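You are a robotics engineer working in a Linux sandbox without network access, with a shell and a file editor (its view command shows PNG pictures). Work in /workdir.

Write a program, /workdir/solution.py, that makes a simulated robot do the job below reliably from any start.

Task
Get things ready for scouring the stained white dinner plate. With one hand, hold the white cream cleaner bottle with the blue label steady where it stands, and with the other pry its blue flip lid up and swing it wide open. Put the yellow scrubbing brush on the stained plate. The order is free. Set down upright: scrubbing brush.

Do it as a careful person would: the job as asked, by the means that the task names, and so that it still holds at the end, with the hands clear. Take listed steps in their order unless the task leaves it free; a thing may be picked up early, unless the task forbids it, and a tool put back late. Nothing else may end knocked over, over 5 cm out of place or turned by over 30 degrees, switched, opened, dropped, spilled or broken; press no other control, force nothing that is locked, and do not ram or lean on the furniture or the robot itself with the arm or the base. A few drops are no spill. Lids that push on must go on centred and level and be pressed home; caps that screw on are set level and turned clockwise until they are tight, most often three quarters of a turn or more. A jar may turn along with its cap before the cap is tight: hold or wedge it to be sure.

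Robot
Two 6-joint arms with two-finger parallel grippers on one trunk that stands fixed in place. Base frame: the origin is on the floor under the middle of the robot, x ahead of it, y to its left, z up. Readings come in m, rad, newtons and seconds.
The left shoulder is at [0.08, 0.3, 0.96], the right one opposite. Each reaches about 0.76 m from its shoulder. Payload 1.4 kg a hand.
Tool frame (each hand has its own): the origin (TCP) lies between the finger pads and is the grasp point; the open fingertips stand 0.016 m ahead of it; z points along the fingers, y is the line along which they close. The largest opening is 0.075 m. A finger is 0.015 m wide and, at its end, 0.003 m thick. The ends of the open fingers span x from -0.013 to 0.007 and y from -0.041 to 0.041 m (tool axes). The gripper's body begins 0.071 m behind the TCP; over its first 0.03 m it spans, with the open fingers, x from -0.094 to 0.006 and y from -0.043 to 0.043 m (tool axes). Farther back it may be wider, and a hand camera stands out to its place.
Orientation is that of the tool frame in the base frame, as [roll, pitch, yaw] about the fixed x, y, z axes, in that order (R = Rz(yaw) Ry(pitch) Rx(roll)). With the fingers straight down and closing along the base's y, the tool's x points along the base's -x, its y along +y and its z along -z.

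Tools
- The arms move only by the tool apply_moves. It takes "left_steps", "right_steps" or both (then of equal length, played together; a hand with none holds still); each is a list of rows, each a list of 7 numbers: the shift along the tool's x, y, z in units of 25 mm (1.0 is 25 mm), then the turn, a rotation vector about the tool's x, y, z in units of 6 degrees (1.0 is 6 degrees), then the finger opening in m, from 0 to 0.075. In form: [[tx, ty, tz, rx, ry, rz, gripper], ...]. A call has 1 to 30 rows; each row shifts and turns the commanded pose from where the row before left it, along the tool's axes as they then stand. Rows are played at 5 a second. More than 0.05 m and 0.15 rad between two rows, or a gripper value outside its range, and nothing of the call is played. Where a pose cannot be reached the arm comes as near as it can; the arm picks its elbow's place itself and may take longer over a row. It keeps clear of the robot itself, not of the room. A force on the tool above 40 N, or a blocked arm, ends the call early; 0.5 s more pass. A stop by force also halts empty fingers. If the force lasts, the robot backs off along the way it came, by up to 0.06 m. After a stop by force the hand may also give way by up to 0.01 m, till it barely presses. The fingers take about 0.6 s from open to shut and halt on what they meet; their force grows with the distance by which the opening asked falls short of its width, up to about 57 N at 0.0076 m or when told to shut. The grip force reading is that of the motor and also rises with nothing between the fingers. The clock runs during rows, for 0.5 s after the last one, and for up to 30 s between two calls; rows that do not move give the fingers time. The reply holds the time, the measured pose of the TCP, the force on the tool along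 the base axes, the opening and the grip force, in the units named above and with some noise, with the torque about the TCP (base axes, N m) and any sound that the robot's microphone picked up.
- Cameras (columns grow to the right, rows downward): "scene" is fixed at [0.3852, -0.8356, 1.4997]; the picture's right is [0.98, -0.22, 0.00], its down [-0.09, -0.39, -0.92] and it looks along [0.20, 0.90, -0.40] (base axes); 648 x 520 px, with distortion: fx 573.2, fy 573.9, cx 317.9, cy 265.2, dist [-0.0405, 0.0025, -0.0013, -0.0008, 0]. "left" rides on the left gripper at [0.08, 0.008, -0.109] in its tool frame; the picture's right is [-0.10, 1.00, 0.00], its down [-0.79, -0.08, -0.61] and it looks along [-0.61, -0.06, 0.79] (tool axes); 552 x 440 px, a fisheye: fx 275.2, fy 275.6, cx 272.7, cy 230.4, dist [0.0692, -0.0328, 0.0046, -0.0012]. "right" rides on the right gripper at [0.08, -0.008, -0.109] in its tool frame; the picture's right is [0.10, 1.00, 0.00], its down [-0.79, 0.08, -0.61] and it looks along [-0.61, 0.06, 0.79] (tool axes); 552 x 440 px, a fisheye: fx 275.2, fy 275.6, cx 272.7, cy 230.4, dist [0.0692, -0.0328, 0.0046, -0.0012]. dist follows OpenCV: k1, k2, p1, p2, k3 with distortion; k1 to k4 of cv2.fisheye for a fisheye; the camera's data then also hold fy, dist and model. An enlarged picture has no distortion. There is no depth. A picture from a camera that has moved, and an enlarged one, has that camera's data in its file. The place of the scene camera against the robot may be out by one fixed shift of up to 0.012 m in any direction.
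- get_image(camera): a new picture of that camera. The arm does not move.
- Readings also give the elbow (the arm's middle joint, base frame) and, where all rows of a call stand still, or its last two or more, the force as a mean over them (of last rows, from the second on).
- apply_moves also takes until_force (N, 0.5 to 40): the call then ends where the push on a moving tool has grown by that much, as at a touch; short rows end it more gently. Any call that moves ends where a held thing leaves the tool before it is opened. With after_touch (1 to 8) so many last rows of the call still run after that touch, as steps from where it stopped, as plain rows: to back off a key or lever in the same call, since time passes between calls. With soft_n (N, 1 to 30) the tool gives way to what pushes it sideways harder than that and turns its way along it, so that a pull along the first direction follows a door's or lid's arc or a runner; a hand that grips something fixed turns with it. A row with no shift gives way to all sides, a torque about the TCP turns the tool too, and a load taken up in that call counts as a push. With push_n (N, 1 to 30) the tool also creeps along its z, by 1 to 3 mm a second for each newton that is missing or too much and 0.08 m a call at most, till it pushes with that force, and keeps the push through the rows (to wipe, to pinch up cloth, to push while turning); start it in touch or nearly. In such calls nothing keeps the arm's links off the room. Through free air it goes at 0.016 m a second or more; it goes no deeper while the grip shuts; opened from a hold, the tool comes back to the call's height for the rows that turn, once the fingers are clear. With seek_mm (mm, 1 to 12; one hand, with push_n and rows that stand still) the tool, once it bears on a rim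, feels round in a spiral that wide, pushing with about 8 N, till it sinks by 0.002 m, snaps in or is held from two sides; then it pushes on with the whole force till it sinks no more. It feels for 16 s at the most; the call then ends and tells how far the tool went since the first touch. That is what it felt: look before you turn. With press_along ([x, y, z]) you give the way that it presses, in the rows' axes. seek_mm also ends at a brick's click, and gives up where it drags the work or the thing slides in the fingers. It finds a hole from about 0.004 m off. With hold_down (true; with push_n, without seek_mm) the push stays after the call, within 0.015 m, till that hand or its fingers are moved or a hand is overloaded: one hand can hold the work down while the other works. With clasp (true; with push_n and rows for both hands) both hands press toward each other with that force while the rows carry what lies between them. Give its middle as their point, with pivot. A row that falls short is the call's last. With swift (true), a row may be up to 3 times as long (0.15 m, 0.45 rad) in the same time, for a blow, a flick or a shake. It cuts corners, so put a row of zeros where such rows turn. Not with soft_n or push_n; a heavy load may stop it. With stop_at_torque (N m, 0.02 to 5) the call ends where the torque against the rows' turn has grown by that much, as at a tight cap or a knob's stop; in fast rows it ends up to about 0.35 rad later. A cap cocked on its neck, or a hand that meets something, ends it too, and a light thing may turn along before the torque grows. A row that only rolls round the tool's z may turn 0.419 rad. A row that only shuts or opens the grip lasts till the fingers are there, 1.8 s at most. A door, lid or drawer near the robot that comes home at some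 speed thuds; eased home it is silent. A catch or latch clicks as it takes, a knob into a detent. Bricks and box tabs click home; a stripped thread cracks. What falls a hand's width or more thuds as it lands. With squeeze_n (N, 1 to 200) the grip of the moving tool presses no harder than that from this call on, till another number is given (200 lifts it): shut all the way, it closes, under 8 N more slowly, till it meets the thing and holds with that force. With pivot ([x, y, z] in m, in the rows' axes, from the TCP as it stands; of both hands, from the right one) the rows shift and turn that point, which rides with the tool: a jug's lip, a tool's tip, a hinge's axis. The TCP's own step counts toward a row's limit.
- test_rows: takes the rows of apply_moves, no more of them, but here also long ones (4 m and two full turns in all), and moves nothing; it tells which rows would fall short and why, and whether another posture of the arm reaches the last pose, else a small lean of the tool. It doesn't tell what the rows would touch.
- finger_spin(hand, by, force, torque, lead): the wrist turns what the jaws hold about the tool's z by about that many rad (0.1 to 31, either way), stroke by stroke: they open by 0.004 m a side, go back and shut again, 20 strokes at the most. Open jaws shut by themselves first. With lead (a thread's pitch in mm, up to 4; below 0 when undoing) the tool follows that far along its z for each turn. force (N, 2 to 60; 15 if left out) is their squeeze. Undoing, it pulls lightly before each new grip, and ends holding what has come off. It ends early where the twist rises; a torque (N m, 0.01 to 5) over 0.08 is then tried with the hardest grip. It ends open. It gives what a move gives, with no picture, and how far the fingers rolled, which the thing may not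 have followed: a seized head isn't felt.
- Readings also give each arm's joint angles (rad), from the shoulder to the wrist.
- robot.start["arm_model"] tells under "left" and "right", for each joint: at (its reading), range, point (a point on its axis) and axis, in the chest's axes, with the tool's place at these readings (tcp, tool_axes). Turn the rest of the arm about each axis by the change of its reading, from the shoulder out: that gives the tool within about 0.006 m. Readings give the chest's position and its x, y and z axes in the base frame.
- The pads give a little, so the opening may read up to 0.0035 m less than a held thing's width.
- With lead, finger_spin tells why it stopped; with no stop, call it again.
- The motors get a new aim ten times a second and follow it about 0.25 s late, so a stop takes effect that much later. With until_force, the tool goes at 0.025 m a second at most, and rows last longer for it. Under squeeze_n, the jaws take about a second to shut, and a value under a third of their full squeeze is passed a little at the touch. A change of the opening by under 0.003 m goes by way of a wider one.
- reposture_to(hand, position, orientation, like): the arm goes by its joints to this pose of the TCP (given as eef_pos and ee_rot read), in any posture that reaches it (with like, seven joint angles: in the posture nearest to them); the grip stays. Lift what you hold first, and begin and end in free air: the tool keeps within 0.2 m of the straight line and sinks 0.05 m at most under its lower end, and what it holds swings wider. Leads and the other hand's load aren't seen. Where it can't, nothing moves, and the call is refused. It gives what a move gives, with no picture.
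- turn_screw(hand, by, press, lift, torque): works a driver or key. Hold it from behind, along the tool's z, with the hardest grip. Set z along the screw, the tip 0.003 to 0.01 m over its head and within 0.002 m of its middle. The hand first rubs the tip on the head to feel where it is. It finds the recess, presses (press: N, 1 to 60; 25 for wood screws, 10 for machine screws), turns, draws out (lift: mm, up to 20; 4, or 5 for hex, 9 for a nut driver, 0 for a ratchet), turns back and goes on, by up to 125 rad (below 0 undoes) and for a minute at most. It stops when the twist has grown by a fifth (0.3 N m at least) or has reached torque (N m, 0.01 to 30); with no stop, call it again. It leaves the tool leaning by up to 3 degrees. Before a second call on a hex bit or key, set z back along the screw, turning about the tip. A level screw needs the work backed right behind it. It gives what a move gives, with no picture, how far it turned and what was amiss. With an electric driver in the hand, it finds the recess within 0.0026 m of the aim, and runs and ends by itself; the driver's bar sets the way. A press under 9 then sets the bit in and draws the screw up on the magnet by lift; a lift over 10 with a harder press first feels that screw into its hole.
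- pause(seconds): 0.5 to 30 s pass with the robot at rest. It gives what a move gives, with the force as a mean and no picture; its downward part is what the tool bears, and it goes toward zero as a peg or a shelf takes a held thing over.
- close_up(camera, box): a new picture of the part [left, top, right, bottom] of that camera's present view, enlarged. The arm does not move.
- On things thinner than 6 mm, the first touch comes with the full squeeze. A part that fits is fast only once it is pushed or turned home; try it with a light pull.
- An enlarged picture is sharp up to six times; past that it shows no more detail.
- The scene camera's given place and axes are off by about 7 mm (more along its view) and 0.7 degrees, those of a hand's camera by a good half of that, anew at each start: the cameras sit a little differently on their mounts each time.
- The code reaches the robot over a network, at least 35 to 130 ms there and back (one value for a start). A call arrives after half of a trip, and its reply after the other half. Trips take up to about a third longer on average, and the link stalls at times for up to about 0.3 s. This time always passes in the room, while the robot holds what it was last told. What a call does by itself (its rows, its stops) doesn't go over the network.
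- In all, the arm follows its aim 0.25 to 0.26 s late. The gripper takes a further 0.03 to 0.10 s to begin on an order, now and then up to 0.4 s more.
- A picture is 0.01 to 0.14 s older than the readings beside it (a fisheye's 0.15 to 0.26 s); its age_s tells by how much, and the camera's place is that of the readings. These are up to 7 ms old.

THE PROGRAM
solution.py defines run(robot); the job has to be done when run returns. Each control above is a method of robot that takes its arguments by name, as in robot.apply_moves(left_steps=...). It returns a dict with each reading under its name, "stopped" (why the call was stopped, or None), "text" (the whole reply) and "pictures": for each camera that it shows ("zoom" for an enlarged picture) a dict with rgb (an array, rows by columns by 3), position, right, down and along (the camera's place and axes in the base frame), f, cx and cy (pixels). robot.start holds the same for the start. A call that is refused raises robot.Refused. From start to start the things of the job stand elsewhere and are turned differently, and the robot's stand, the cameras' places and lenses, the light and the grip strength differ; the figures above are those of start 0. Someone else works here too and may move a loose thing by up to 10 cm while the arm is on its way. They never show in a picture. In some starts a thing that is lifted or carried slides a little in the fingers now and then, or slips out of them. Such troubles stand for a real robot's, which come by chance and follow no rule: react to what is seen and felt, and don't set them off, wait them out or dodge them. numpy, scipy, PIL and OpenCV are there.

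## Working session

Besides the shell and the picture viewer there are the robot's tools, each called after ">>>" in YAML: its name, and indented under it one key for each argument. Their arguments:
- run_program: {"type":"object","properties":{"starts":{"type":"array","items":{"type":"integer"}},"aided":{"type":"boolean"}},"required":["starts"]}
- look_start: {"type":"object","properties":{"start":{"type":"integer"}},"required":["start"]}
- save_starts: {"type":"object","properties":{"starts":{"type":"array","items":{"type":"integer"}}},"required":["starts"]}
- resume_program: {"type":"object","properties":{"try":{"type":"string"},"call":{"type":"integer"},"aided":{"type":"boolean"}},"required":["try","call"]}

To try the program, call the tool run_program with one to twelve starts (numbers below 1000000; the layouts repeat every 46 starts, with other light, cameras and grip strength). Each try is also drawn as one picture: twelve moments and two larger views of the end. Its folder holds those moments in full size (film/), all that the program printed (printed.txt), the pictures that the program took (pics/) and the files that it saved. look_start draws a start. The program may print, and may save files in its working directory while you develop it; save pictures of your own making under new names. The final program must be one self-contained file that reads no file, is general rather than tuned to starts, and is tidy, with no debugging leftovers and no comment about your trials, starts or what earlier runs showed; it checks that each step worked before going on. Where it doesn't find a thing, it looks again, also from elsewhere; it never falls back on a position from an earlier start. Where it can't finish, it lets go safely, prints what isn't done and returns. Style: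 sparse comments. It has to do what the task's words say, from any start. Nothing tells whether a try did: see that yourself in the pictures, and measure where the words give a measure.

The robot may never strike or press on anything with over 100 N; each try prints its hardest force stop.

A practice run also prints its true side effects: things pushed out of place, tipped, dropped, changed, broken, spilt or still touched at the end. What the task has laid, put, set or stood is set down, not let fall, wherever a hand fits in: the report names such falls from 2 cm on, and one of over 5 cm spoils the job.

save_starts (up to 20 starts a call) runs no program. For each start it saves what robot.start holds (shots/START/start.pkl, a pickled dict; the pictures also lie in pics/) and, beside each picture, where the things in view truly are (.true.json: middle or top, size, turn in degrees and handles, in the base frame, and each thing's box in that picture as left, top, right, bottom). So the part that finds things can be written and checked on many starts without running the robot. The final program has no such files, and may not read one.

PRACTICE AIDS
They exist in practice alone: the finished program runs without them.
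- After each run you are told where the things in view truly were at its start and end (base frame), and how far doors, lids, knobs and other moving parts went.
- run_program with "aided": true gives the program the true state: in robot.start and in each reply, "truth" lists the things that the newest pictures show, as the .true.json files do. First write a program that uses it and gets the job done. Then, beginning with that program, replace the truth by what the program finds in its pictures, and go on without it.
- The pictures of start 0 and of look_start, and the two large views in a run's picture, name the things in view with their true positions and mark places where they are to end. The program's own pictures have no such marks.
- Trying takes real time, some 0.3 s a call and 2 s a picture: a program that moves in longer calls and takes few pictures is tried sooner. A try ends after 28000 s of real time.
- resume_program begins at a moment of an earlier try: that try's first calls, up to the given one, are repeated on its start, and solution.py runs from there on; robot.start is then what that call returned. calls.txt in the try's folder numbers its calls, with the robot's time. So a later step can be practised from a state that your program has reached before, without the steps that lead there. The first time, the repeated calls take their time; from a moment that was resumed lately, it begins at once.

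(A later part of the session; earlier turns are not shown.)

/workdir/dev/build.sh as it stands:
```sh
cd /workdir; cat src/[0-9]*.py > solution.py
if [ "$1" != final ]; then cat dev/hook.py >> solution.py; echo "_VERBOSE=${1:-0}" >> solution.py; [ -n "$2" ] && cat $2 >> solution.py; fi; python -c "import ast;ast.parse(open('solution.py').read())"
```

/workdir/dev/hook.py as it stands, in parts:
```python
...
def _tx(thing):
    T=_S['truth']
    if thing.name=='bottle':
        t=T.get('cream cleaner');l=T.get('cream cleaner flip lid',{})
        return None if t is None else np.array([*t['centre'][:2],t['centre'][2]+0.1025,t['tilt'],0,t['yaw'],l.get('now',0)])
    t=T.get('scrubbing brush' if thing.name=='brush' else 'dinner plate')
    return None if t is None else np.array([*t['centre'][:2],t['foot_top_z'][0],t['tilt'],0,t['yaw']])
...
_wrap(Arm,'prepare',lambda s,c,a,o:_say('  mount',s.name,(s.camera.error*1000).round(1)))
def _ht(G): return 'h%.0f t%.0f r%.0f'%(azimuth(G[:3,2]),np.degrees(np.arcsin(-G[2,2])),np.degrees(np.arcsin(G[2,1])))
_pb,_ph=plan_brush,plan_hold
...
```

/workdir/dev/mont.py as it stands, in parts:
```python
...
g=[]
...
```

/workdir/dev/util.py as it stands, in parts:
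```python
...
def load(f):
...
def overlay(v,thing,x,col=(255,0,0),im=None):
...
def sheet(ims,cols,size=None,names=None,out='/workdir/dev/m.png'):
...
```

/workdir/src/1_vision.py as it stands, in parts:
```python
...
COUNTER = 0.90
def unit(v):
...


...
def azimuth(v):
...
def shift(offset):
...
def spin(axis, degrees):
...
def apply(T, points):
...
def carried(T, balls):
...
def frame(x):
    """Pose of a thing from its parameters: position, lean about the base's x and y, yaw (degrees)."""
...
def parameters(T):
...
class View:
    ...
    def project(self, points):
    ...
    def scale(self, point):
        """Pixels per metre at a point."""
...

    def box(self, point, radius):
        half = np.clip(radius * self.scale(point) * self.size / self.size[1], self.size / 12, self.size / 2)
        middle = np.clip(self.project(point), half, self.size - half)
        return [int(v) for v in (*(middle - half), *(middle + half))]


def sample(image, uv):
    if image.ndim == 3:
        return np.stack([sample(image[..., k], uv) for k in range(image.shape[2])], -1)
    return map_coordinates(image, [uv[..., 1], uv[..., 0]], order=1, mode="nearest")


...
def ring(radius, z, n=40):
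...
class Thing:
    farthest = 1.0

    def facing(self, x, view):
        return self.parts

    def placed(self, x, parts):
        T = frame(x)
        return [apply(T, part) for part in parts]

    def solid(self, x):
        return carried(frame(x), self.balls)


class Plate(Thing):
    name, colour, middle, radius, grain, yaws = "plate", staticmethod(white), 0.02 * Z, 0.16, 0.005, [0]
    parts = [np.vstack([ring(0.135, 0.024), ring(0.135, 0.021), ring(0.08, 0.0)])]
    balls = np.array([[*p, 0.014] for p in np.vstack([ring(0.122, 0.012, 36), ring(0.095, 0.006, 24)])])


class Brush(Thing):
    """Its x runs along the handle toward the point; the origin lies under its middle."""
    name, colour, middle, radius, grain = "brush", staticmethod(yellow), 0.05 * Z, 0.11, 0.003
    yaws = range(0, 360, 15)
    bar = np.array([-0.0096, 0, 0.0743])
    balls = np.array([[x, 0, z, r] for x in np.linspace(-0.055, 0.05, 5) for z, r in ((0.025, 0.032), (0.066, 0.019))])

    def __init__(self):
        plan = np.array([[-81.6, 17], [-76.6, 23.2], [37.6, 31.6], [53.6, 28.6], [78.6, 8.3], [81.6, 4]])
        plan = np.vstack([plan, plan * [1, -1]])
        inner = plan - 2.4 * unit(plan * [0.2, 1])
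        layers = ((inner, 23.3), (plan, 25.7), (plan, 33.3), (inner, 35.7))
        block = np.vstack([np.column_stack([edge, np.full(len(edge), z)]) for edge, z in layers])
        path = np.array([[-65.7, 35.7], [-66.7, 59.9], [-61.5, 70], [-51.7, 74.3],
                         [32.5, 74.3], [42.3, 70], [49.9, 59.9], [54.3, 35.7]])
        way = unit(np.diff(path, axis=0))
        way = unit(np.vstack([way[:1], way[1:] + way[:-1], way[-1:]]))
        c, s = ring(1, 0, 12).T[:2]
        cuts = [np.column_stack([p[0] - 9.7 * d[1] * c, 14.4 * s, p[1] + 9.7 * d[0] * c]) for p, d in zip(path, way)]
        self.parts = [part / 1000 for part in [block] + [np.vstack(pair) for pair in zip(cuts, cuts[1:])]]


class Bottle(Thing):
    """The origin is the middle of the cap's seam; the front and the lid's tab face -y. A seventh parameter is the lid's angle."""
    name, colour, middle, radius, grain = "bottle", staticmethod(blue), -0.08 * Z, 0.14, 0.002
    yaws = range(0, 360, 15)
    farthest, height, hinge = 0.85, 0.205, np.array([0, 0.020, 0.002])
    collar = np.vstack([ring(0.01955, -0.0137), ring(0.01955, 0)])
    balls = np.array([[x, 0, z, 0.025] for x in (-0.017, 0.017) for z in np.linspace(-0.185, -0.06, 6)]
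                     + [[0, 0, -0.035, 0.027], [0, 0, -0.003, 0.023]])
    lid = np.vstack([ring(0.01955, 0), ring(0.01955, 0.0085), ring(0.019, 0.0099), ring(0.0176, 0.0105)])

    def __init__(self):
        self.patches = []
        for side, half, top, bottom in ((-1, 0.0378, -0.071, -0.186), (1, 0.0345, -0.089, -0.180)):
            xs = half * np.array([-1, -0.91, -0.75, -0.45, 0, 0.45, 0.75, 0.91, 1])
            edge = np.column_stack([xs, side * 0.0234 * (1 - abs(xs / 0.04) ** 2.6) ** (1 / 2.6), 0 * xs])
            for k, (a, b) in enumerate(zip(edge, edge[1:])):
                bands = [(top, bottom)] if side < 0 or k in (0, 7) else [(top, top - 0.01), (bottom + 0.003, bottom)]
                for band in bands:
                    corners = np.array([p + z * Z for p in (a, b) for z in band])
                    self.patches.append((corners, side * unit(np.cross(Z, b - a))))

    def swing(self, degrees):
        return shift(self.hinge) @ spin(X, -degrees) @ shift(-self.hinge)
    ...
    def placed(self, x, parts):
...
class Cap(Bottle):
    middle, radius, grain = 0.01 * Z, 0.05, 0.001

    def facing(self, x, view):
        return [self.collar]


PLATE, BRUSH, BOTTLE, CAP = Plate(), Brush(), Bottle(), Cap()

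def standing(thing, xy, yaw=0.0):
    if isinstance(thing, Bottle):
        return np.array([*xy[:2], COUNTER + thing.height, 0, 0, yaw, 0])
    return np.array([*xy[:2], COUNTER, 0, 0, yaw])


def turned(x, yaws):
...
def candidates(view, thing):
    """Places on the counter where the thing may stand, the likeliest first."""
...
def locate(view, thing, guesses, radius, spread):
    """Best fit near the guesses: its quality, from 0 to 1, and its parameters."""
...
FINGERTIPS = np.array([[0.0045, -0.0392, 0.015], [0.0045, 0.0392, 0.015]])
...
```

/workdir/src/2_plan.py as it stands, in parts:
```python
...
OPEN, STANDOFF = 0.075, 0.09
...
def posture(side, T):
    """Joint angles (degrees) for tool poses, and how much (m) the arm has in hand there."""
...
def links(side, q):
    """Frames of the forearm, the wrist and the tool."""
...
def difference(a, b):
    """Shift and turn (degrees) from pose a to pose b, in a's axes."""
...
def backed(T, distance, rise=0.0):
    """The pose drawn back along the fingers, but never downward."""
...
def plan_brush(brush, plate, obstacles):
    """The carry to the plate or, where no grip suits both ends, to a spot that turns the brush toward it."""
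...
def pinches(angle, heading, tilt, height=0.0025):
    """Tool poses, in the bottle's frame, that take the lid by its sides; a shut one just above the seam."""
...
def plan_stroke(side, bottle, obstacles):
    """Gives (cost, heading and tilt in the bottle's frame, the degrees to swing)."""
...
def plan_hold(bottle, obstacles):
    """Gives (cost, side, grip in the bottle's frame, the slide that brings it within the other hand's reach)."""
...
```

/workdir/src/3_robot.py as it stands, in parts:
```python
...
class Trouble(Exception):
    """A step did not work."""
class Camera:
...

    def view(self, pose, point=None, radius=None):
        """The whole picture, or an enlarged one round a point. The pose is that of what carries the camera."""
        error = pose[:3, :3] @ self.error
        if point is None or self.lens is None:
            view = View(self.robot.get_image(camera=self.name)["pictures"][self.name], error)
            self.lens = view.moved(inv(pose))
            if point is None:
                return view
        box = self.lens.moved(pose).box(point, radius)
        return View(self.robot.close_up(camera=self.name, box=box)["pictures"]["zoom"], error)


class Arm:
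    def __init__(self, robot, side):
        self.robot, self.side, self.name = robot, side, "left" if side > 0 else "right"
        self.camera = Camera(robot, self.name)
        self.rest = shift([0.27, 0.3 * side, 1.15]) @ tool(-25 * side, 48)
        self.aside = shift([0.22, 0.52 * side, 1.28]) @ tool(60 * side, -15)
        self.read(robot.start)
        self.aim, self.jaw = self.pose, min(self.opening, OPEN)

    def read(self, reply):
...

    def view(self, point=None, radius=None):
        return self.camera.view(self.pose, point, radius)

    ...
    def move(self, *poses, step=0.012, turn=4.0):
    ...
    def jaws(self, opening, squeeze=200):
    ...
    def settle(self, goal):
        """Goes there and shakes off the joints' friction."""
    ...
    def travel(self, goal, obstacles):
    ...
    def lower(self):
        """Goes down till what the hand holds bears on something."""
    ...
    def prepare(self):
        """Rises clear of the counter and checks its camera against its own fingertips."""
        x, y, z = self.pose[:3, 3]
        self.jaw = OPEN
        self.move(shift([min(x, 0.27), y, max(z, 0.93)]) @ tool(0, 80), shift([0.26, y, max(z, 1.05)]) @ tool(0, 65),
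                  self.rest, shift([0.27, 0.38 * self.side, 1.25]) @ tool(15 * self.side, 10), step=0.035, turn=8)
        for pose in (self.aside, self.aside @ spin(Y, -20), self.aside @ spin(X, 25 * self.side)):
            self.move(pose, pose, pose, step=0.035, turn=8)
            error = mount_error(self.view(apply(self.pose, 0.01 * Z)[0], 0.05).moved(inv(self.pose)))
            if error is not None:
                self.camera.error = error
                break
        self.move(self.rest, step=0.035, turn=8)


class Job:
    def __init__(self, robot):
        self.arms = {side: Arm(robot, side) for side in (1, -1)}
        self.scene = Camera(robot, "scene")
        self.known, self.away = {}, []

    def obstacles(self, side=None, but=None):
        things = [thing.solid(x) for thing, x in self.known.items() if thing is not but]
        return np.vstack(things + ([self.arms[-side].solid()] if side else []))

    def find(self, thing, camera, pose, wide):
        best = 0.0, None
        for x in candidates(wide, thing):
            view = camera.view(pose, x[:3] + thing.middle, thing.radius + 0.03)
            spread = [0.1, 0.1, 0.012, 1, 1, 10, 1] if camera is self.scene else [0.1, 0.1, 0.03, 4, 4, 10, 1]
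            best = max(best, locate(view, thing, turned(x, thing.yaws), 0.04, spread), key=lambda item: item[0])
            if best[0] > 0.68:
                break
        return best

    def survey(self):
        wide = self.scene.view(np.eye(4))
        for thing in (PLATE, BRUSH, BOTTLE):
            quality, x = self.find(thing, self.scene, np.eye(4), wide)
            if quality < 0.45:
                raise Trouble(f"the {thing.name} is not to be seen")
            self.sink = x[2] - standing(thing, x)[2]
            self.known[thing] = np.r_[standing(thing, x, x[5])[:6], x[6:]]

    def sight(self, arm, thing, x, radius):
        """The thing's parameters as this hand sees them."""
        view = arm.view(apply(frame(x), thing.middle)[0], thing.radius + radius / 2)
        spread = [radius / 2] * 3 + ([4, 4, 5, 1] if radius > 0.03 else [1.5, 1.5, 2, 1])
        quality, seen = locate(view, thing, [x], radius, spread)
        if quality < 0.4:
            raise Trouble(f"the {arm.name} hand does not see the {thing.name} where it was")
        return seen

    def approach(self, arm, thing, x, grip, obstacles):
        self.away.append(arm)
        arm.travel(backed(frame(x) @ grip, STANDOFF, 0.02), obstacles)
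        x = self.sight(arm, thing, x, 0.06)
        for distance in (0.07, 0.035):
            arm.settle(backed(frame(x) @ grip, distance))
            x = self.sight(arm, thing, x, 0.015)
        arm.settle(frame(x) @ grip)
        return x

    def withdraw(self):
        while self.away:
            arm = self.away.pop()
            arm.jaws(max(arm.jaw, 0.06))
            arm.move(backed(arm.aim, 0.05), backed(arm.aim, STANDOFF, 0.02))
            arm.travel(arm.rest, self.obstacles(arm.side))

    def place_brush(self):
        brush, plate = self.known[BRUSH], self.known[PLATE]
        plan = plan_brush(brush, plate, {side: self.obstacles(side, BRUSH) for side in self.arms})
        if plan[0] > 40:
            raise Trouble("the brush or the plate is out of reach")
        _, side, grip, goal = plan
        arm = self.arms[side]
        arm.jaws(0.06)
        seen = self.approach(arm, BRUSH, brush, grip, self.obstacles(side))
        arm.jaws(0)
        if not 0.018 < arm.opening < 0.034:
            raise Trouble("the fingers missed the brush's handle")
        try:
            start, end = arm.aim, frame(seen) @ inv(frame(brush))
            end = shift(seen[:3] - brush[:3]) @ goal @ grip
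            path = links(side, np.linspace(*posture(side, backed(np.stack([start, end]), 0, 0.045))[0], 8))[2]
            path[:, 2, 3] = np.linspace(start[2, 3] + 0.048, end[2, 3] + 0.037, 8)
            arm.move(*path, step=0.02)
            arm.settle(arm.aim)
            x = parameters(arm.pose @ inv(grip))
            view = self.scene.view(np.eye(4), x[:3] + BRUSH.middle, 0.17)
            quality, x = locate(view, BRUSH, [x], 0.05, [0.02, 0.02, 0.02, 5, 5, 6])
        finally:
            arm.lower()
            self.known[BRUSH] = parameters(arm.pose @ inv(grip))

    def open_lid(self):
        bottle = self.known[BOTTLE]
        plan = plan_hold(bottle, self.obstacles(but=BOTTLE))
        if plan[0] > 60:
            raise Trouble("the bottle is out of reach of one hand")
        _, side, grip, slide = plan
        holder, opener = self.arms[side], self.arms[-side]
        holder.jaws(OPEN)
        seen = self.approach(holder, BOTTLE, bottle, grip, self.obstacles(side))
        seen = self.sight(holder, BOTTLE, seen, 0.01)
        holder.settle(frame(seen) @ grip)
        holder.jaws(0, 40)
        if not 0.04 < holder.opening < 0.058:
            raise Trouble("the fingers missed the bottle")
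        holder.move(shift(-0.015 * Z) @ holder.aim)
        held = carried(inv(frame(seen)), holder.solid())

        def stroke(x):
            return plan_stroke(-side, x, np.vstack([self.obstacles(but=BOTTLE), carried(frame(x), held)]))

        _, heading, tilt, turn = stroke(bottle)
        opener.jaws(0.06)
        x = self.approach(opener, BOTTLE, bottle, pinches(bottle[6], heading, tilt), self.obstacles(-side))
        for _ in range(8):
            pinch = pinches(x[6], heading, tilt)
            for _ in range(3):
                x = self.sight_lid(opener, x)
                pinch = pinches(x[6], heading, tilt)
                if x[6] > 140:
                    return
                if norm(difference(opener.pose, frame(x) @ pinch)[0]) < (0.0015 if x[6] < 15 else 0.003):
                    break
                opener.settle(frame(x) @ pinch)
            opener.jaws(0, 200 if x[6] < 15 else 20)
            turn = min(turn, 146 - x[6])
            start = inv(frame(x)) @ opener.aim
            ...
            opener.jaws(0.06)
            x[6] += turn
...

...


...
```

```bash
cd /workdir; cat runs/027_start0/dbg.txt; cat > dev/fits.sh <<'EOF'
cd /workdir; d=$(ls -d runs/*_start$1 | tail -1); shift; fs=""; for n in "$@"; do fs="$fs $d/fit$(printf %02d $n).jpg"; done; python dev/mont.py dev/m.png 4 0.6 $fs
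EOF
bash dev/fits.sh 0 1 2 3 4 5 6 7 8 9 10 11 12 2>&1 | tail -1
```

```text
  mount left [ 3.7  1.9 -2.5]
  mount right [-6.7 -1.4  4.7]
fit01 c12 Plate q0.98 [720 -98 910|-0.1 0.4 0.8] true [725 -100 900|0.0 0.0 107.0]
fit02 c13 Brush q0.97 [478 -124 910|-0.3 0.5 71.9] true [485 -124 900|0.0 0.0 72.0]
fit03 c14 Bottle q0.71 [453 200 1115|0.8 0.3 276.6|-0] true [458 198 1106|0.0 0.0 -83.0|-0]
plan brush 0.7 -1 h0 t25 r0 [720 -98 911|0.0 0.0 17.0]
  c15 jaws right (0.06,) 0.0601 [1.1 0.1 0.8] [0.1 0.  0.2]
fit04 c17 Brush q0.92 [493 -120 908|-0.8 -5.1 73.7] true [485 -124 900|0.0 0.0 72.0]
  settle right 1 [1.  0.7 0.6] [-0.1  0.2  0.1]
fit05 c20 Brush q0.86 [491 -120 909|-0.6 -4.8 73.9] true [485 -124 900|0.0 0.0 72.0]
  settle right 1 [ 0.1  0.5 -0.1] [ 0.  -0.2 -0.1]
fit06 c23 Brush q0.85 [491 -118 908|-0.3 -5.1 74.1] true [485 -124 900|0.0 0.0 72.0]
  settle right 2 [0.5 0.9 1.1] [-0.2  0.2 -0.1]
  c28 jaws right (0,) 0.0253 [-0.1 -0.3 -0.2] [ 0.  -0.1  0. ]
c29 apply_moves stopped in row 12 (right hand): the held thing left the tool; the commanded pose is now the measured one []
  lower 8 [-2.6  0.9 -2.6] [ 0.2 -0.4 -0.3] 0.0
  c38 jaws right (0.06,) 0.0603 [-4.1 -0.2 -2.5] [ 0.4 -0.7 -0.5]
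fit07 c42 Plate q0.98 [720 -98 910|-0.1 0.4 0.8] true [725 -100 900|0.0 0.0 107.0]
fit08 c43 Brush q0.97 [495 -121 911|-0.5 0.6 72.1] true [502 -120 900|0.0 0.0 72.0]
fit09 c44 Bottle q0.71 [453 200 1115|0.8 0.3 276.6|-0] true [458 198 1106|0.0 0.0 -83.0|-0]
plan hold 3.4 -1 h-166 t4 r0 [-0.  0. -0.]
  c45 jaws right (0.075,) 0.075 [ 0.3 -1.6 -2.1] [-0.3 -0.8 -0. ]
fit10 c47 Bottle q0.34 [445 200 1118|1.9 -5.3 276.6|-0] true [458 198 1106|0.0 0.0 -83.0|-0]
  c48 jaws right (0.075,) 0.075 [-8.7  0.8 -1.9] [ 0.2  0.1 -0.6]
c49 apply_moves None ['right hand out of reach, approached as far as the arm can: row 6 (row 6: joint 5 at its end (1 is at the shoulder); short by 0.007 m and 0.0 rad)']
AttributeError: 'NoneType' object has no attribute 'shape'
```

```bash
cd /workdir; bash dev/fits.sh 0 4 5 6 10; ls runs/027_start0 runs/027_start0/film | head -50 | tr '\n' ' '; sed -n 27,31p runs/027_start0/calls.txt
```

```text
runs/027_start0: calls.txt dbg.txt film film.png fit01.jpg fit01.pkl fit02.jpg fit02.pkl fit03.jpg fit03.pkl fit04.jpg fit04.pkl fit05.jpg fit05.pkl fit06.jpg fit06.pkl fit07.jpg fit07.pkl fit08.jpg fit08.pkl fit09.jpg fit09.pkl fit10.jpg fit10.pkl pics printed.txt solution.py  runs/027_start0/film: 00_0s.png 01_6s.png 02_19s.png 03_19s.png 04_27s.png 05_34s.png 06_46s.png 07_52s.png 08_58s.png 09_63s.png 10_79s.png 11_79s.png 27 41.0 s apply_moves
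28 42.4 s apply_moves
29 45.2 s apply_moves
30 46.4 s apply_moves
31 47.5 s apply_moves
```

View /workdir/dev/m.png

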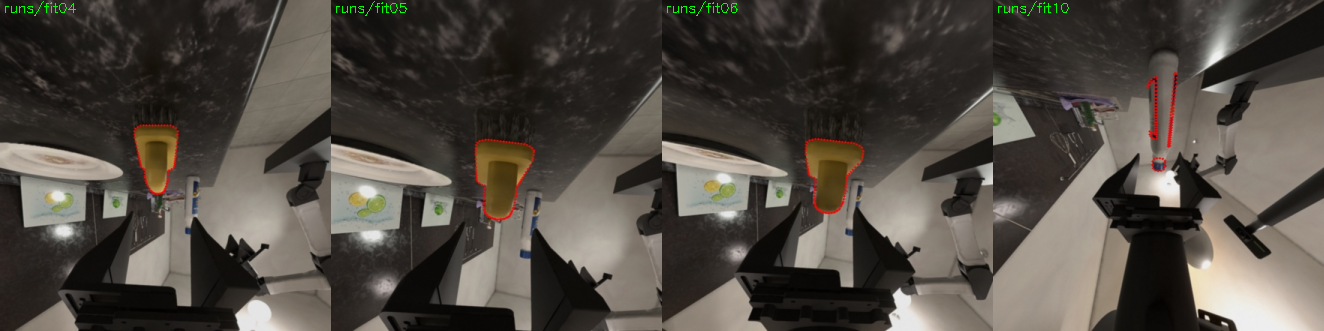

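View /workdir/runs/027_start0/film.png

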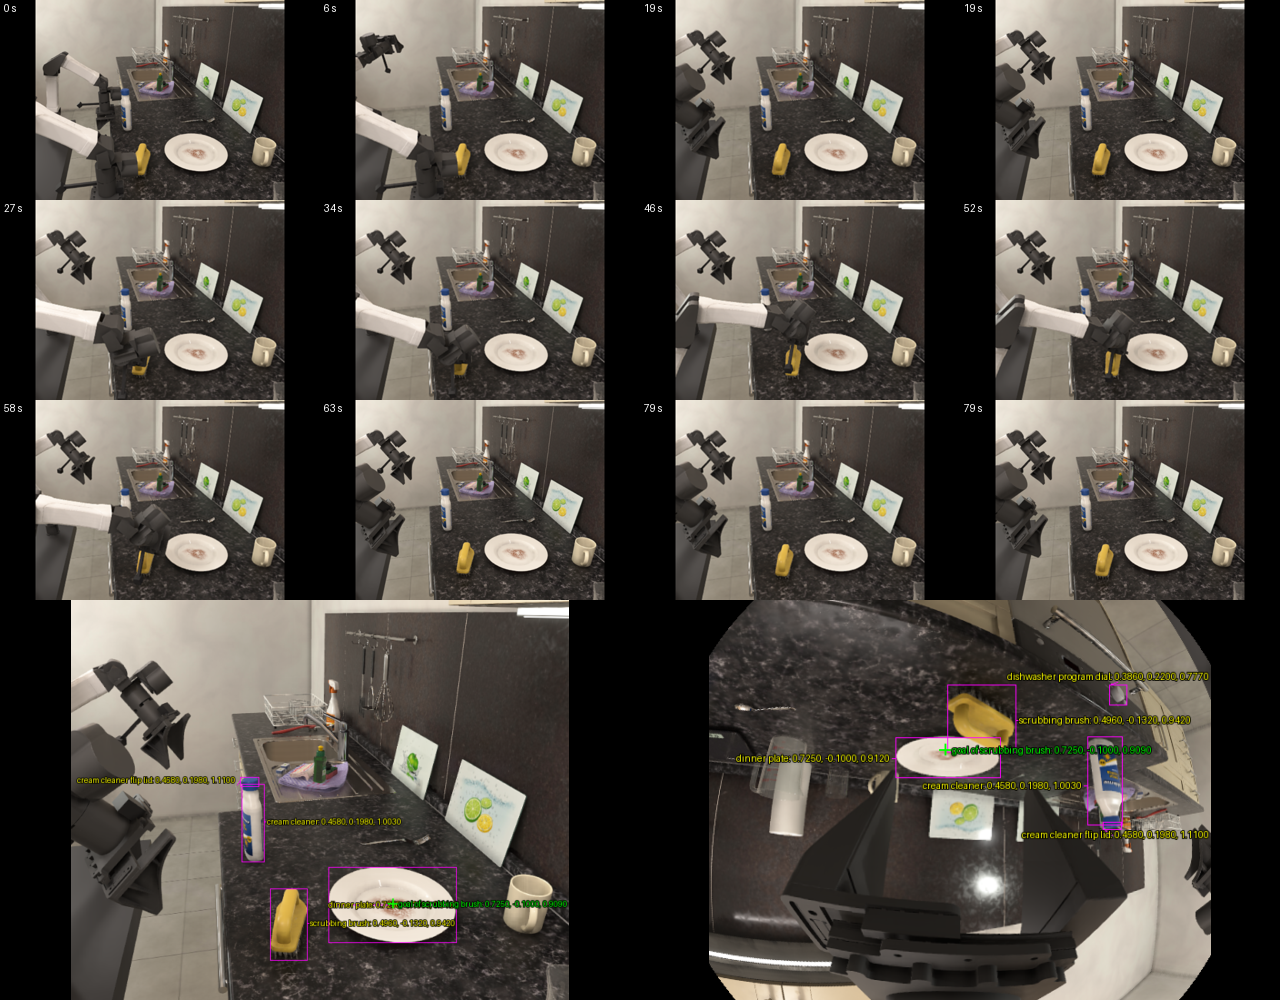

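```bash
cd /workdir; python - <<'EOF'
s=open('src/1_vision.py').read()
a=s.index("    def box(");b=s.index("def sample")
s=s[:a]+'''    def box(self, points, margin):
        """Left, top, right and bottom of the pixels within a margin (m) of the points."""
        uv, r = self.project(np.atleast_2d(points)), max(margin * self.scale(np.atleast_2d(points).mean(0)), 12)
        return np.r_[np.clip(uv.min(0) - r, 0, self.size - 24), np.clip(uv.max(0) + r, 24, self.size)].astype(int).tolist()


'''+s[b:]
s=s.replace('''    def solid(self, x):''','''    def corners(self, x):
        return np.vstack(self.placed(x, self.parts))

    def solid(self, x):''')
s=s.replace('''"plate", staticmethod(white), 0.02 * Z, 0.16, 0.005, [0]''','''"plate", staticmethod(white), 0.02 * Z, 0.005, [0]''').replace("name, colour, middle, radius, grain, yaws","name, colour, middle, grain, yaws")
s=s.replace('''name, colour, middle, radius, grain = "brush", staticmethod(yellow), 0.05 * Z, 0.11, 0.003''','''name, colour, middle, grain = "brush", staticmethod(yellow), 0.05 * Z, 0.003''')
s=s.replace('''name, colour, middle, radius, grain = "bottle", staticmethod(blue), -0.08 * Z, 0.14, 0.002''','''name, colour, middle, grain = "bottle", staticmethod(blue), -0.08 * Z, 0.002''')
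s=s.replace('''                    self.patches.append((corners, side * unit(np.cross(Z, b - a))))
''','''                    self.patches.append((corners, side * unit(np.cross(Z, b - a))))
        self.parts = [self.collar] + [corners for corners, _ in self.patches]
''')
s=s.replace('''    middle, radius, grain = 0.01 * Z, 0.05, 0.001

    def facing(self, x, view):
        return [self.collar]
''','''    name, middle, grain = "lid", 0.01 * Z, 0.001

    def __init__(self):
        self.parts, self.patches = [self.collar], []
''')
open('src/1_vision.py','w').write(s)

s=open('src/3_robot.py').read()
s=s.replace('''    def view(self, pose, point=None, radius=None):
        """The whole picture, or an enlarged one round a point. The pose is that of what carries the camera."""''','''    def view(self, pose, points=None, margin=0.0):
        """The whole picture, or an enlarged one round the points. The pose is that of what carries the camera."""''')
s=s.replace("if point is None or self.lens","if points is None or self.lens").replace("            if point is None:","            if points is None:").replace(".box(point, radius)",".box(points, margin)")
s=s.replace('''    def view(self, point=None, radius=None):
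        return self.camera.view(self.pose, point, radius)''','''    def view(self, points=None, margin=0.0):
        return self.camera.view(self.pose, points, margin)''')
s=s.replace("self.view(apply(self.pose, 0.01 * Z)[0], 0.05)","self.view(apply(self.pose, FINGERTIPS), 0.028)")
s=s.replace("self.aim, self.jaw = self.pose, min(self.opening, OPEN)","self.aim, self.jaw, self.exit = self.pose, OPEN, None").replace("        self.jaw = OPEN\n","")
s=s[:s.index("class Job")]+'''class Job:
    def __init__(self, robot):
        self.arms = {side: Arm(robot, side) for side in (1, -1)}
        self.scene = Camera(robot, "scene")
        self.known = {}

    def obstacles(self, side=None, but=None):
        things = [thing.solid(x) for thing, x in self.known.items() if thing is not but]
        return np.vstack(things + ([self.arms[-side].solid()] if side else []))

    def find(self, thing, camera, pose, wide):
        best = 0.0, None
        for x in candidates(wide, thing):
            view = camera.view(pose, thing.corners(x), 0.06)
            spread = [0.1, 0.1, 0.012, 1, 1, 10, 1] if camera is self.scene else [0.1, 0.1, 0.03, 4, 4, 10, 1]
            best = max(best, locate(view, thing, turned(x, thing.yaws), 0.04, spread), key=lambda item: item[0])
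            if best[0] > 0.68:
                break
        return best

    def survey(self):
        wide = self.scene.view(np.eye(4))
        for thing in (PLATE, BOTTLE, BRUSH):
            quality, x = self.find(thing, self.scene, np.eye(4), wide)
            if quality < 0.45:
                raise Trouble(f"the {thing.name} is not to be seen")
            self.rise = x[2] - standing(thing, x)[2]
            self.known[thing] = np.r_[standing(thing, x, x[5])[:6], x[6:]]

    def sight(self, arm, thing, x, radius):
        """The thing's parameters as this hand sees them."""
        view = arm.view(thing.corners(x), radius + 0.01)
        spread = [radius / 2] * 3 + ([4, 4, 5, 1] if radius > 0.03 else [1.5, 1.5, 2, 1])
        quality, seen = locate(view, thing, [x], radius, spread)
        if quality < 0.3:
            raise Trouble(f"the {arm.name} hand does not see the {thing.name} where it was")
        return seen

    def approach(self, arm, thing, x, grip):
        arm.exit = 0.0, 0.0
        arm.travel(backed(frame(x) @ grip, STANDOFF, 0.02), self.obstacles(arm.side))
        x = self.sight(arm, thing, x, 0.05)
        for distance in (0.07, 0.035, 0):
            arm.exit = STANDOFF - distance, 0.02
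            arm.settle(backed(frame(x) @ grip, distance))
            if distance:
                x = self.sight(arm, thing, x, 0.015)
        return x

    def withdraw(self, arm):
        if arm.exit is not None:
            arm.jaws(max(arm.jaw, 0.06))
            arm.move(backed(arm.aim, *arm.exit))
            arm.travel(arm.rest, self.obstacles(arm.side))
            arm.exit = None

    def place_brush(self):
        brush, plate = self.known[BRUSH], self.known[PLATE]
        plan = plan_brush(brush, plate, {side: self.obstacles(side, BRUSH) for side in self.arms})
        if plan[0] > 40:
            raise Trouble("the brush or the plate is out of reach")
        _, side, grip, goal = plan
        arm = self.arms[side]
        arm.jaws(0.06)
        seen = self.approach(arm, BRUSH, brush, grip)
        arm.exit = 0.02, 0.07
        arm.jaws(0)
        if not 0.018 < arm.opening < 0.034:
            raise Trouble("the fingers missed the brush's handle")
        try:
            start = arm.aim
            end = shift(seen[:3] - brush[:3]) @ goal @ inv(frame(brush)) @ shift(brush[:3] - seen[:3]) @ start
            end[:3, :3] = (spin(Z, azimuth(goal[:3, 0]) - brush[5]) @ start)[:3, :3]
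            path = links(side, np.linspace(*posture(side, backed(np.stack([start, end]), 0, 0.045))[0], 8))[2]
            path[:, 2, 3] = np.linspace(start[2, 3] + 0.048, end[2, 3] + 0.037, 8)
            arm.move(*path, step=0.02)
            arm.settle(arm.aim)
            x = parameters(arm.pose @ inv(grip))
            view = self.scene.view(np.eye(4), BRUSH.corners(x), 0.06)
            quality, x = locate(view, BRUSH, [x], 0.05, [0.02, 0.02, 0.02, 5, 5, 6])
        finally:
            if arm.opening > 0.012:
                arm.lower()
                self.known[BRUSH] = parameters(arm.pose @ inv(grip))

    def open_lid(self):
        bottle = self.known[BOTTLE]
        plan = plan_hold(bottle, self.obstacles(but=BOTTLE))
        if plan[0] > 60:
            raise Trouble("the bottle is out of reach of one hand")
        _, side, grip, slide = plan
        holder, opener = self.arms[side], self.arms[-side]
        holder.jaws(OPEN)
        seen = self.approach(holder, BOTTLE, bottle, grip)
        seen = self.sight(holder, BOTTLE, seen, 0.01)
        holder.settle(frame(seen) @ grip)
        holder.jaws(0, 40)
        if not 0.04 < holder.opening < 0.058:
            raise Trouble("the fingers missed the bottle")
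        holder.move(shift(-0.015 * Z) @ holder.aim)
        try:
            self.swing_lid(opener, bottle, carried(inv(frame(seen)), holder.solid()))
        finally:
            self.withdraw(opener)

    def swing_lid(self, arm, bottle, holder):
        def stroke(x):
            return plan_stroke(arm.side, x, np.vstack([self.obstacles(but=BOTTLE), carried(frame(x), holder)]))[1:]

        heading, tilt, turn = stroke(bottle)
        arm.jaws(0.06)
        x = self.approach(arm, BOTTLE, bottle, pinches(bottle[6], heading, tilt))
        for _ in range(8):
            for _ in range(3):
                x = self.sight_lid(arm, x)
                pinch = frame(x) @ pinches(x[6], heading, tilt)
                if norm(difference(arm.pose, pinch)[0]) < (0.0015 if x[6] < 15 else 0.003):
                    break
                arm.settle(pinch)
            arm.jaws(0, 200 if x[6] < 15 else 20)
            turn = min(turn, 146 - x[6])
            arm.move(*(frame(x) @ BOTTLE.swing(np.linspace(0, turn, 13)[1:]) @ inv(frame(x)) @ arm.aim))
            arm.jaws(0.06)
            x = self.sight_lid(arm, np.r_[x[:6], x[6] + turn])
            if x[6] > 138:
                return
            heading, tilt, turn = stroke(x)
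            arm.settle(frame(x) @ pinches(x[6], heading, tilt))

    def sight_lid(self, arm, x):
        view = arm.view(CAP.corners(x), 0.022)
        guesses = [np.r_[x[:6], angle] for angle in range(0, 151, 10)]
        quality, seen = locate(view, CAP, guesses, 0.012, [0.008] * 3 + [1.5, 1.5, 2, 10])
        if quality < 0.4:
            raise Trouble(f"the {arm.name} hand does not see the lid")
        return seen


def run(robot):
    job = Job(robot)
    for arm in job.arms.values():
        arm.prepare()
    for _ in range(5):
        try:
            job.survey()
            if norm(job.known[BRUSH][:2] - job.known[PLATE][:2]) > 0.06:
                job.place_brush()
            else:
                job.open_lid()
                break
        except Trouble as trouble:
            print(trouble)
        finally:
            for arm in job.arms.values():
                job.withdraw(arm)
'''
open('src/3_robot.py','w').write(s)
EOF
bash dev/build.sh 0
```

```text
(no output)
```

>>> run_program:
  starts: [0]
  aided: true

```text
start 0: the program ran to its end; ended at 169 s after 105 calls; force stops 0; side effects: none; picture: runs/028_start0/film.png
truly, at the start (base frame, m): cream cleaner middle [0.458, 0.198, 1.003], turned -83.0 degrees; cream cleaner flip lid middle [0.458, 0.198, 1.11], turned to -0.0 degrees (shut 0.0, open 150.0); scrubbing brush middle [0.485, -0.124, 0.942], turned 72.0 degrees; dinner plate middle [0.725, -0.1, 0.912], turned 107.0 degrees; dishwasher power button middle [0.395, 0.28, 0.771], slid to -0.0 (shut 0.0, open 0.002); dishwasher program dial middle [0.386, 0.22, 0.777], turned to 0.0 degrees (shut 0.0, open 240.0); dishwasher start button middle [0.395, -0.06, 0.771], slid to -0.0 (shut 0.0, open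 0.002); middle cupboard drawer middle [0.606, -0.386, 0.771], slid to 0.0 (shut 0.0, open 0.473); teaspoon middle [0.65, -0.55, 0.907], turned -90.0 degrees
truly, at the end (base frame, m): cream cleaner middle [0.458, 0.198, 1.003], turned -82.0 degrees; cream cleaner flip lid middle [0.457, 0.198, 1.11], turned to -0.0 degrees (shut 0.0, open 150.0); scrubbing brush middle [0.732, -0.052, 0.956], turned 21.0 degrees; dinner plate middle [0.725, -0.1, 0.912], turned 107.0 degrees; dishwasher program dial middle [0.386, 0.22, 0.777], turned to 0.0 degrees (shut 0.0, open 240.0)
truly, parts that move: cream cleaner flip lid turns from 0 (shut) to 150 (open) degrees: -0 at the start, -0 to -0 on the way, -0 at the end; dishwasher power button slides from 0 (shut) to 2 (open) mm: -0 at the start, -0 to -0 on the way, -0 at the end; dishwasher program dial turns from 0 (shut) to 240 (open) degrees: 0 at the start, 0 to 0 on the way, 0 at the end; dishwasher start button slides from 0 (shut) to 2 (open) mm: -0 at the start, -0 to -0 on the way, -0 at the end; middle cupboard drawer slides from 0 (shut) to 473 (open) mm: 0 at the start, 0 to 0 on the way, 0 at the end
```

```bash
cd /workdir; cat $(ls -d runs/* | tail -1)/dbg.txt
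```

```text
  mount left [ 3.7  1.9 -2.5]
  mount right [-6.7 -1.5  4.6]
fit01 c12 Plate q0.97 [720 -98 910|-0.1 0.4 0.3] true [725 -100 900|0.0 0.0 107.0]
fit02 c13 Bottle q0.71 [452 200 1115|0.9 0.3 276.6|-0] true [458 198 1106|0.0 0.0 -83.0|-0]
fit03 c14 Brush q0.97 [478 -124 910|-0.4 0.6 72.0] true [485 -124 900|0.0 0.0 72.0]
plan brush 0.8 -1 h0 t25 r0 [720 -98 911|0.0 0.0 17.0]
fit04 c17 Brush q0.92 [504 -94 909|-1.0 -5.0 73.5] true [512 -69 900|0.0 0.0 72.0]
  settle right 3 [-0.8 -0.4  0.1] [ 0.1 -0.2 -0.2]
fit05 c24 Brush q0.89 [517 -62 910|-0.4 -4.6 73.9] true [512 -69 900|0.0 0.0 72.0]
fit06 c27 Brush q0.87 [517 -61 910|0.2 -4.7 74.2] true [512 -69 900|0.0 0.0 72.0]
  c30 jaws right (0,) 0.0253 [ 0.1 -0.4 -0.3] [ 0.1 -0.1  0.1]
  settle right 3 [ 1.1 -0.4 -0.4] [ 0.  -0.2 -0.2]
fit07 c38 Brush q0.79 [722 -44 949|-3.1 -0.2 17.1] true [726 -45 940|3.0 0.0 17.0]
  lower 5 [-5.   0.2  0.1] [ 0.1 -1.   0.1] 0.0253
fit08 c48 Plate q0.78 [720 -99 910|-0.2 0.5 1.2] true [725 -100 900|0.0 0.0 107.0]
fit09 c49 Bottle q0.71 [452 200 1115|0.9 0.3 276.7|-0] true [458 198 1106|0.0 0.0 -83.0|-0]
fit10 c50 Brush q0.96 [729 -50 923|2.8 -3.5 21.8] true [732 -52 905|7.0 0.0 21.0]
plan hold 1.9 -1 h-173 t12 r0 [-0.  0. -0.]
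fit11 c53 Bottle q0.61 [444 201 1122|1.6 -5.4 278.4|-0] true [458 198 1106|0.0 0.0 -83.0|-0]
  settle right 3 [ 4.2 -1.   1.3] [0.2 0.  0.1]
fit12 c60 Bottle q0.57 [445 197 1122|2.3 -4.8 277.6|-0] true [458 198 1106|0.0 0.0 -83.0|-0]
  settle right 2 [ 1.2 -0.1  0. ] [-0.   0.1 -0.1]
fit13 c65 Bottle q0.42 [446 195 1122|3.0 -4.5 277.0|-0] true [458 198 1106|0.0 0.0 -83.0|-0]
  settle right 3 [1.  1.1 0.1] [-0.2  0.   0.2]
fit14 c72 Bottle q0.43 [446 194 1122|3.7 -4.2 277.1|-0] true [458 198 1106|0.0 0.0 -83.0|-0]
  settle right 3 [ 0.3 -0.  -0.5] [-0.1 -0.1  0. ]
  c79 jaws right (0, 40) 0.046 [-1.8 -1.3  0.3] [ 0.3 -0.  -0.3]
fit15 c83 Bottle q0.51 [458 193 1112|0.8 -0.2 277.4|-1] true [456 198 1106|1.0 0.0 -82.0|-0]
fit16 c86 Bottle q0.48 [457 194 1111|1.1 -0.3 277.4|-2] true [456 198 1106|1.0 0.0 -82.0|-0]
fit17 c89 Bottle q0.43 [458 197 1111|1.3 -0.2 277.0|-2] true [456 198 1106|1.0 0.0 -82.0|-0]
fit18 c92 Cap q0.51 [456 198 1117|1.6 0.6 276.1|139] true [725 -100 900|0.0 0.0 107.0]
fit19 c95 Cap q0.52 [455 199 1116|2.2 1.3 274.1|137] true [725 -100 900|0.0 0.0 107.0]
  c96 jaws left (0, 20) 0.0 [0.2 0.2 0.1] [0.  0.1 0. ]
fit20 c99 Cap q0.64 [456 200 1116|1.4 1.9 274.8|145] true [725 -100 900|0.0 0.0 107.0]
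```

```bash
cd /workdir; sed -i "s/if thing.name=='bottle':/if thing.name in('bottle','lid'):/" dev/hook.py dev/util.py; bash dev/fits.sh 0 11 12 13 14 15 17 18 20
```

```text
(no output)
```

View /workdir/dev/m.png

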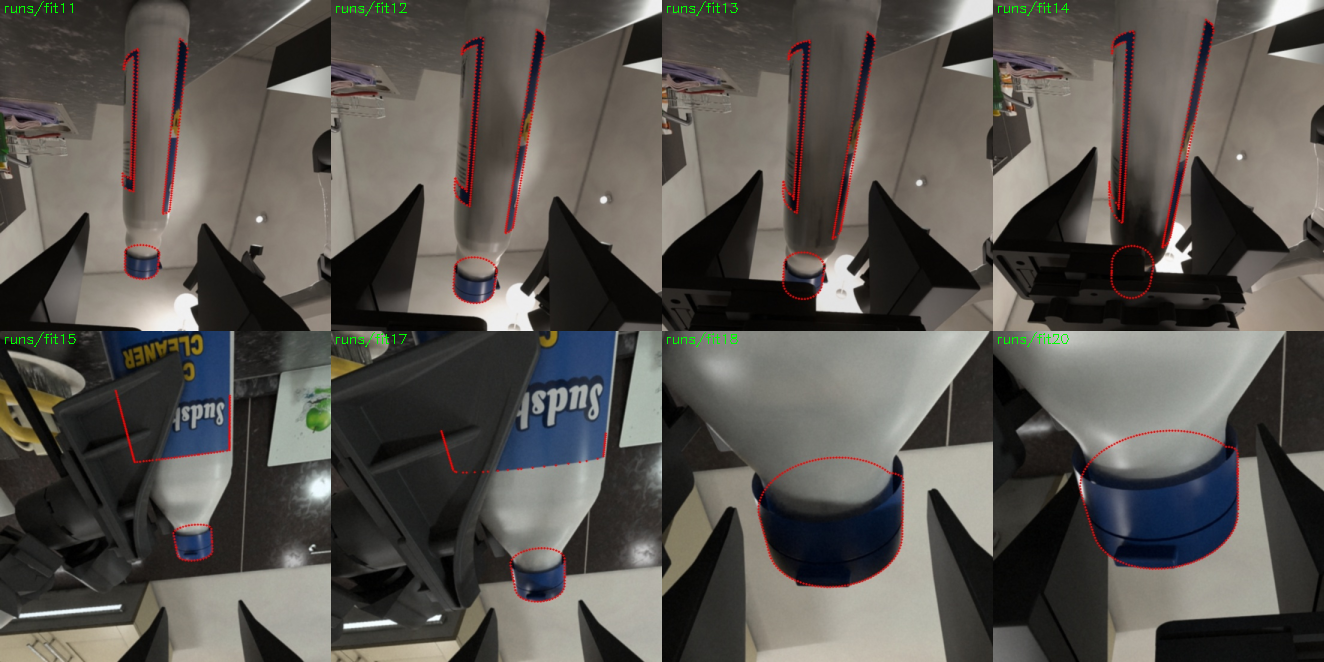

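```bash
cd /workdir; python - <<'EOF'
s=open('src/1_vision.py').read()
a=s.index("class Bottle(");b=s.index("PLATE, BRUSH, BOTTLE, CAP")
s=s[:a]+'''class Cap(Thing):
    """The origin is the middle of the seam and the lid's tab faces -y. A seventh parameter is the lid's angle."""
    name, colour, middle, grain = "lid", staticmethod(blue), 0.01 * Z, 0.001
    hinge = np.array([0, 0.020, 0.002])
    lid = np.vstack([ring(0.01955, 0), ring(0.01955, 0.0085), ring(0.019, 0.0099), ring(0.0176, 0.0105)])

    def __init__(self):
        rings = np.stack([ring(0.01955, 0, 36), ring(0.01955, -0.0137, 36), ring(0.018, -0.0137, 36)], 1)
        self.top = rings[:, 0]
        self.faces = [(np.vstack(np.roll(rings, 1 - k, 0)[:3]), unit(self.top[k]), -0.15) for k in range(0, 36, 2)]
        self.parts = [np.vstack(rings)]

    def swing(self, degrees):
        return shift(self.hinge) @ spin(X, -degrees) @ shift(-self.hinge)

    def facing(self, x, view):
        eye = apply(inv(frame(x)), view.pos)[0]
        return [self.top] + [face for face, normal, least in self.faces if unit(eye - face.mean(0)) @ normal > least]

    def placed(self, x, parts):
        return super().placed(x, [apply(self.swing(x[6]), self.lid)] + parts)


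class Bottle(Cap):
    """The cap with the blue of the front and back labels."""
    name, middle, grain, yaws, farthest = "bottle", -0.08 * Z, 0.002, range(0, 360, 15), 0.85
    foot = 0.205
    balls = np.array([[x, 0, z, 0.025] for x in (-0.017, 0.017) for z in np.linspace(-0.185, -0.06, 6)]
                     + [[0, 0, -0.035, 0.027], [0, 0, -0.003, 0.023]])

    def __init__(self):
        super().__init__()
        for side, half, top, bottom in ((-1, 0.0378, -0.071, -0.186), (1, 0.0345, -0.089, -0.180)):
            xs = half * np.array([-1, -0.91, -0.75, -0.45, 0, 0.45, 0.75, 0.91, 1])
            edge = np.column_stack([xs, side * 0.0234 * (1 - abs(xs / 0.04) ** 2.6) ** (1 / 2.6), 0 * xs])
            for k, (a, b) in enumerate(zip(edge, edge[1:])):
                solid = side < 0 or k in (0, 7)
                for band in [(top, bottom)] if solid else [(top, top - 0.01), (bottom + 0.003, bottom)]:
                    self.parts.append(np.array([p + z * Z for p in (a, b) for z in band]))
                    self.faces.append((self.parts[-1], side * unit(np.cross(Z, b - a)), 0.03))


'''+s[b:]
s=s.replace("    farthest = 1.0\n","    farthest, foot = 1.0, 0.0\n")
s=s.replace('''    if isinstance(thing, Bottle):
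        return np.array([*xy[:2], COUNTER + thing.height, 0, 0, yaw, 0])
    return np.array([*xy[:2], COUNTER, 0, 0, yaw])''','''    return np.array([*xy[:2], COUNTER + thing.foot, 0, 0, yaw] + [0] * (thing is BOTTLE))''')
open('src/1_vision.py','w').write(s)
s=open('src/2_plan.py').read().replace("BOTTLE.swing","CAP.swing");open('src/2_plan.py','w').write(s)
s=open('src/3_robot.py').read().replace("BOTTLE.swing","CAP.swing")
a=s.index("        try:\n            start = arm.aim");b=s.index("        finally:\n            if arm.opening > 0.012")
s=s[:a]+'''        try:
            start = shift(0.048 * Z) @ arm.aim
            end = spin(Z, azimuth(goal[:3, 0]) - seen[5]) @ start
            end[:3, 3] = (goal @ grip)[:3, 3] + (seen[2] - COUNTER + 0.037) * Z
            path = links(side, np.linspace(*posture(side, np.stack([start, end]))[0], 8))[2]
            path[:, 2, 3] = np.linspace(start[2, 3], end[2, 3], 8)
            arm.move(*path, step=0.02)
            arm.settle(arm.aim)
            x = parameters(arm.pose @ inv(grip))
            view = self.scene.view(np.eye(4), BRUSH.corners(x), 0.06)
            quality, x = locate(view, BRUSH, [x], 0.05, [0.02, 0.02, 0.02, 5, 5, 6])
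            if quality > 0.5:
                arm.settle(shift((goal[:3, 3] - x[:3]) * [1, 1, 0]) @ arm.aim)
'''+s[b:]
s=s.replace("x = self.sight_lid(arm, x)\n","x = self.sight_lid(arm, x, [x[6]])\n")
s=s.replace("x = self.sight_lid(arm, np.r_[x[:6], x[6] + turn])","x = self.sight_lid(arm, np.r_[x[:6], x[6] + turn], x[6] + np.linspace(0, turn + 8, 7))")
s=s.replace("def sight_lid(self, arm, x):","def sight_lid(self, arm, x, angles):").replace("for angle in range(0, 151, 10)]","for angle in angles]").replace("[1.5, 1.5, 2, 10]","[1.5, 1.5, 2, 5]")
open('src/3_robot.py','w').write(s)
s=open('dev/hook.py').read()
s=s.replace("def _ht(G)","_Q=[]\ndef _ql(s,c,a,o): _Q.append((len(a),posture(s.side,s.aim)[0],posture(s.side,s.pose)[0],s.jaw));_pk.dump(_Q,open('q.pkl','wb'))\n_wrap(Arm,'move',_ql)\ndef _ht(G)")
open('dev/hook.py','w').write(s)
EOF
cat > dev/refit.py <<'EOF'
from util import *
def getfit(d,n):
    dd,name,guesses,radius,spread,q,x,t=pickle.load(open(f'{d}/fit{n:02d}.pkl','rb'))
    v=View.__new__(View);v.__dict__.update(dd);v.rgb=v.rgb.astype(np.float32)
    return v,dict(Cap=CAP,Bottle=BOTTLE,Brush=BRUSH,Plate=PLATE)[name],guesses,radius,spread,q,x,t
def f(x): return '-' if x is None else '[%.1f %.1f %.1f|%.1f %.1f %.1f'%(*x[:3]*1000,*x[3:6])+('|%.0f]'%x[6] if len(x)>6 else ']')
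if __name__=='__main__':
    d=sys.argv[1] if '/' in sys.argv[1] else sorted(glob.glob('runs/*_start'+sys.argv[1]))[-1];ims=[]
    for n in map(int,sys.argv[2:]):
        v,th,g,r,sp,q0,x0,t=getfit(d,n);q,x=locate(v,th,g,r,sp);print(n,th.name,'%.2f'%q0,f(x0),'-> %.2f'%q,f(x),f(t));ims.append(overlay(v,th,x))
    sheet(ims,4,(400,320),sys.argv[2:])
EOF
python dev/refit.py 0 9 11 12 13 15 17 18 20; bash dev/build.sh
```

```text
9 bottle 0.71 [452.5 200.0 1115.0|0.9 0.3 276.7|-0] -> 0.71 [452.5 200.2 1114.9|0.9 0.3 276.7|-0] [458.0 198.0 1105.5|0.0 0.0 -83.0|-0]
11 bottle 0.61 [443.6 201.3 1122.3|1.6 -5.4 278.4|-0] -> 0.65 [443.7 201.3 1122.3|1.5 -5.4 278.3|-0] [458.0 198.0 1105.5|0.0 0.0 -83.0|-0]
12 bottle 0.57 [445.1 196.8 1121.8|2.3 -4.8 277.6|-0] -> 0.58 [445.1 196.8 1121.8|2.3 -4.8 277.6|-0] [458.0 198.0 1105.5|0.0 0.0 -83.0|-0]
13 bottle 0.42 [446.0 195.0 1122.0|3.0 -4.5 277.0|-0] -> 0.43 [445.8 195.3 1121.9|2.9 -4.6 277.2|-0] [458.0 198.0 1105.5|0.0 0.0 -83.0|-0]
15 bottle 0.51 [457.7 193.3 1112.1|0.8 -0.2 277.4|-1] -> 0.55 [458.2 193.1 1112.3|0.9 -0.6 276.1|-0] [456.0 198.0 1105.5|1.0 0.0 -82.0|-0]
17 bottle 0.43 [457.9 196.8 1111.0|1.3 -0.2 277.0|-2] -> 0.46 [457.9 196.8 1110.9|1.4 -0.1 277.1|-2] [456.0 198.0 1105.5|1.0 0.0 -82.0|-0]
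18 lid 0.51 [455.9 198.1 1117.1|1.6 0.6 276.1|139] -> 0.55 [456.1 198.0 1117.4|1.5 0.3 276.1|107] [725.0 -100.0 900.0|0.0 0.0 107.0]
20 lid 0.64 [456.4 200.2 1116.1|1.4 1.9 274.8|145] -> 0.75 [456.8 200.1 1117.3|0.8 -0.6 274.4|-20] [725.0 -100.0 900.0|0.0 0.0 107.0]
```

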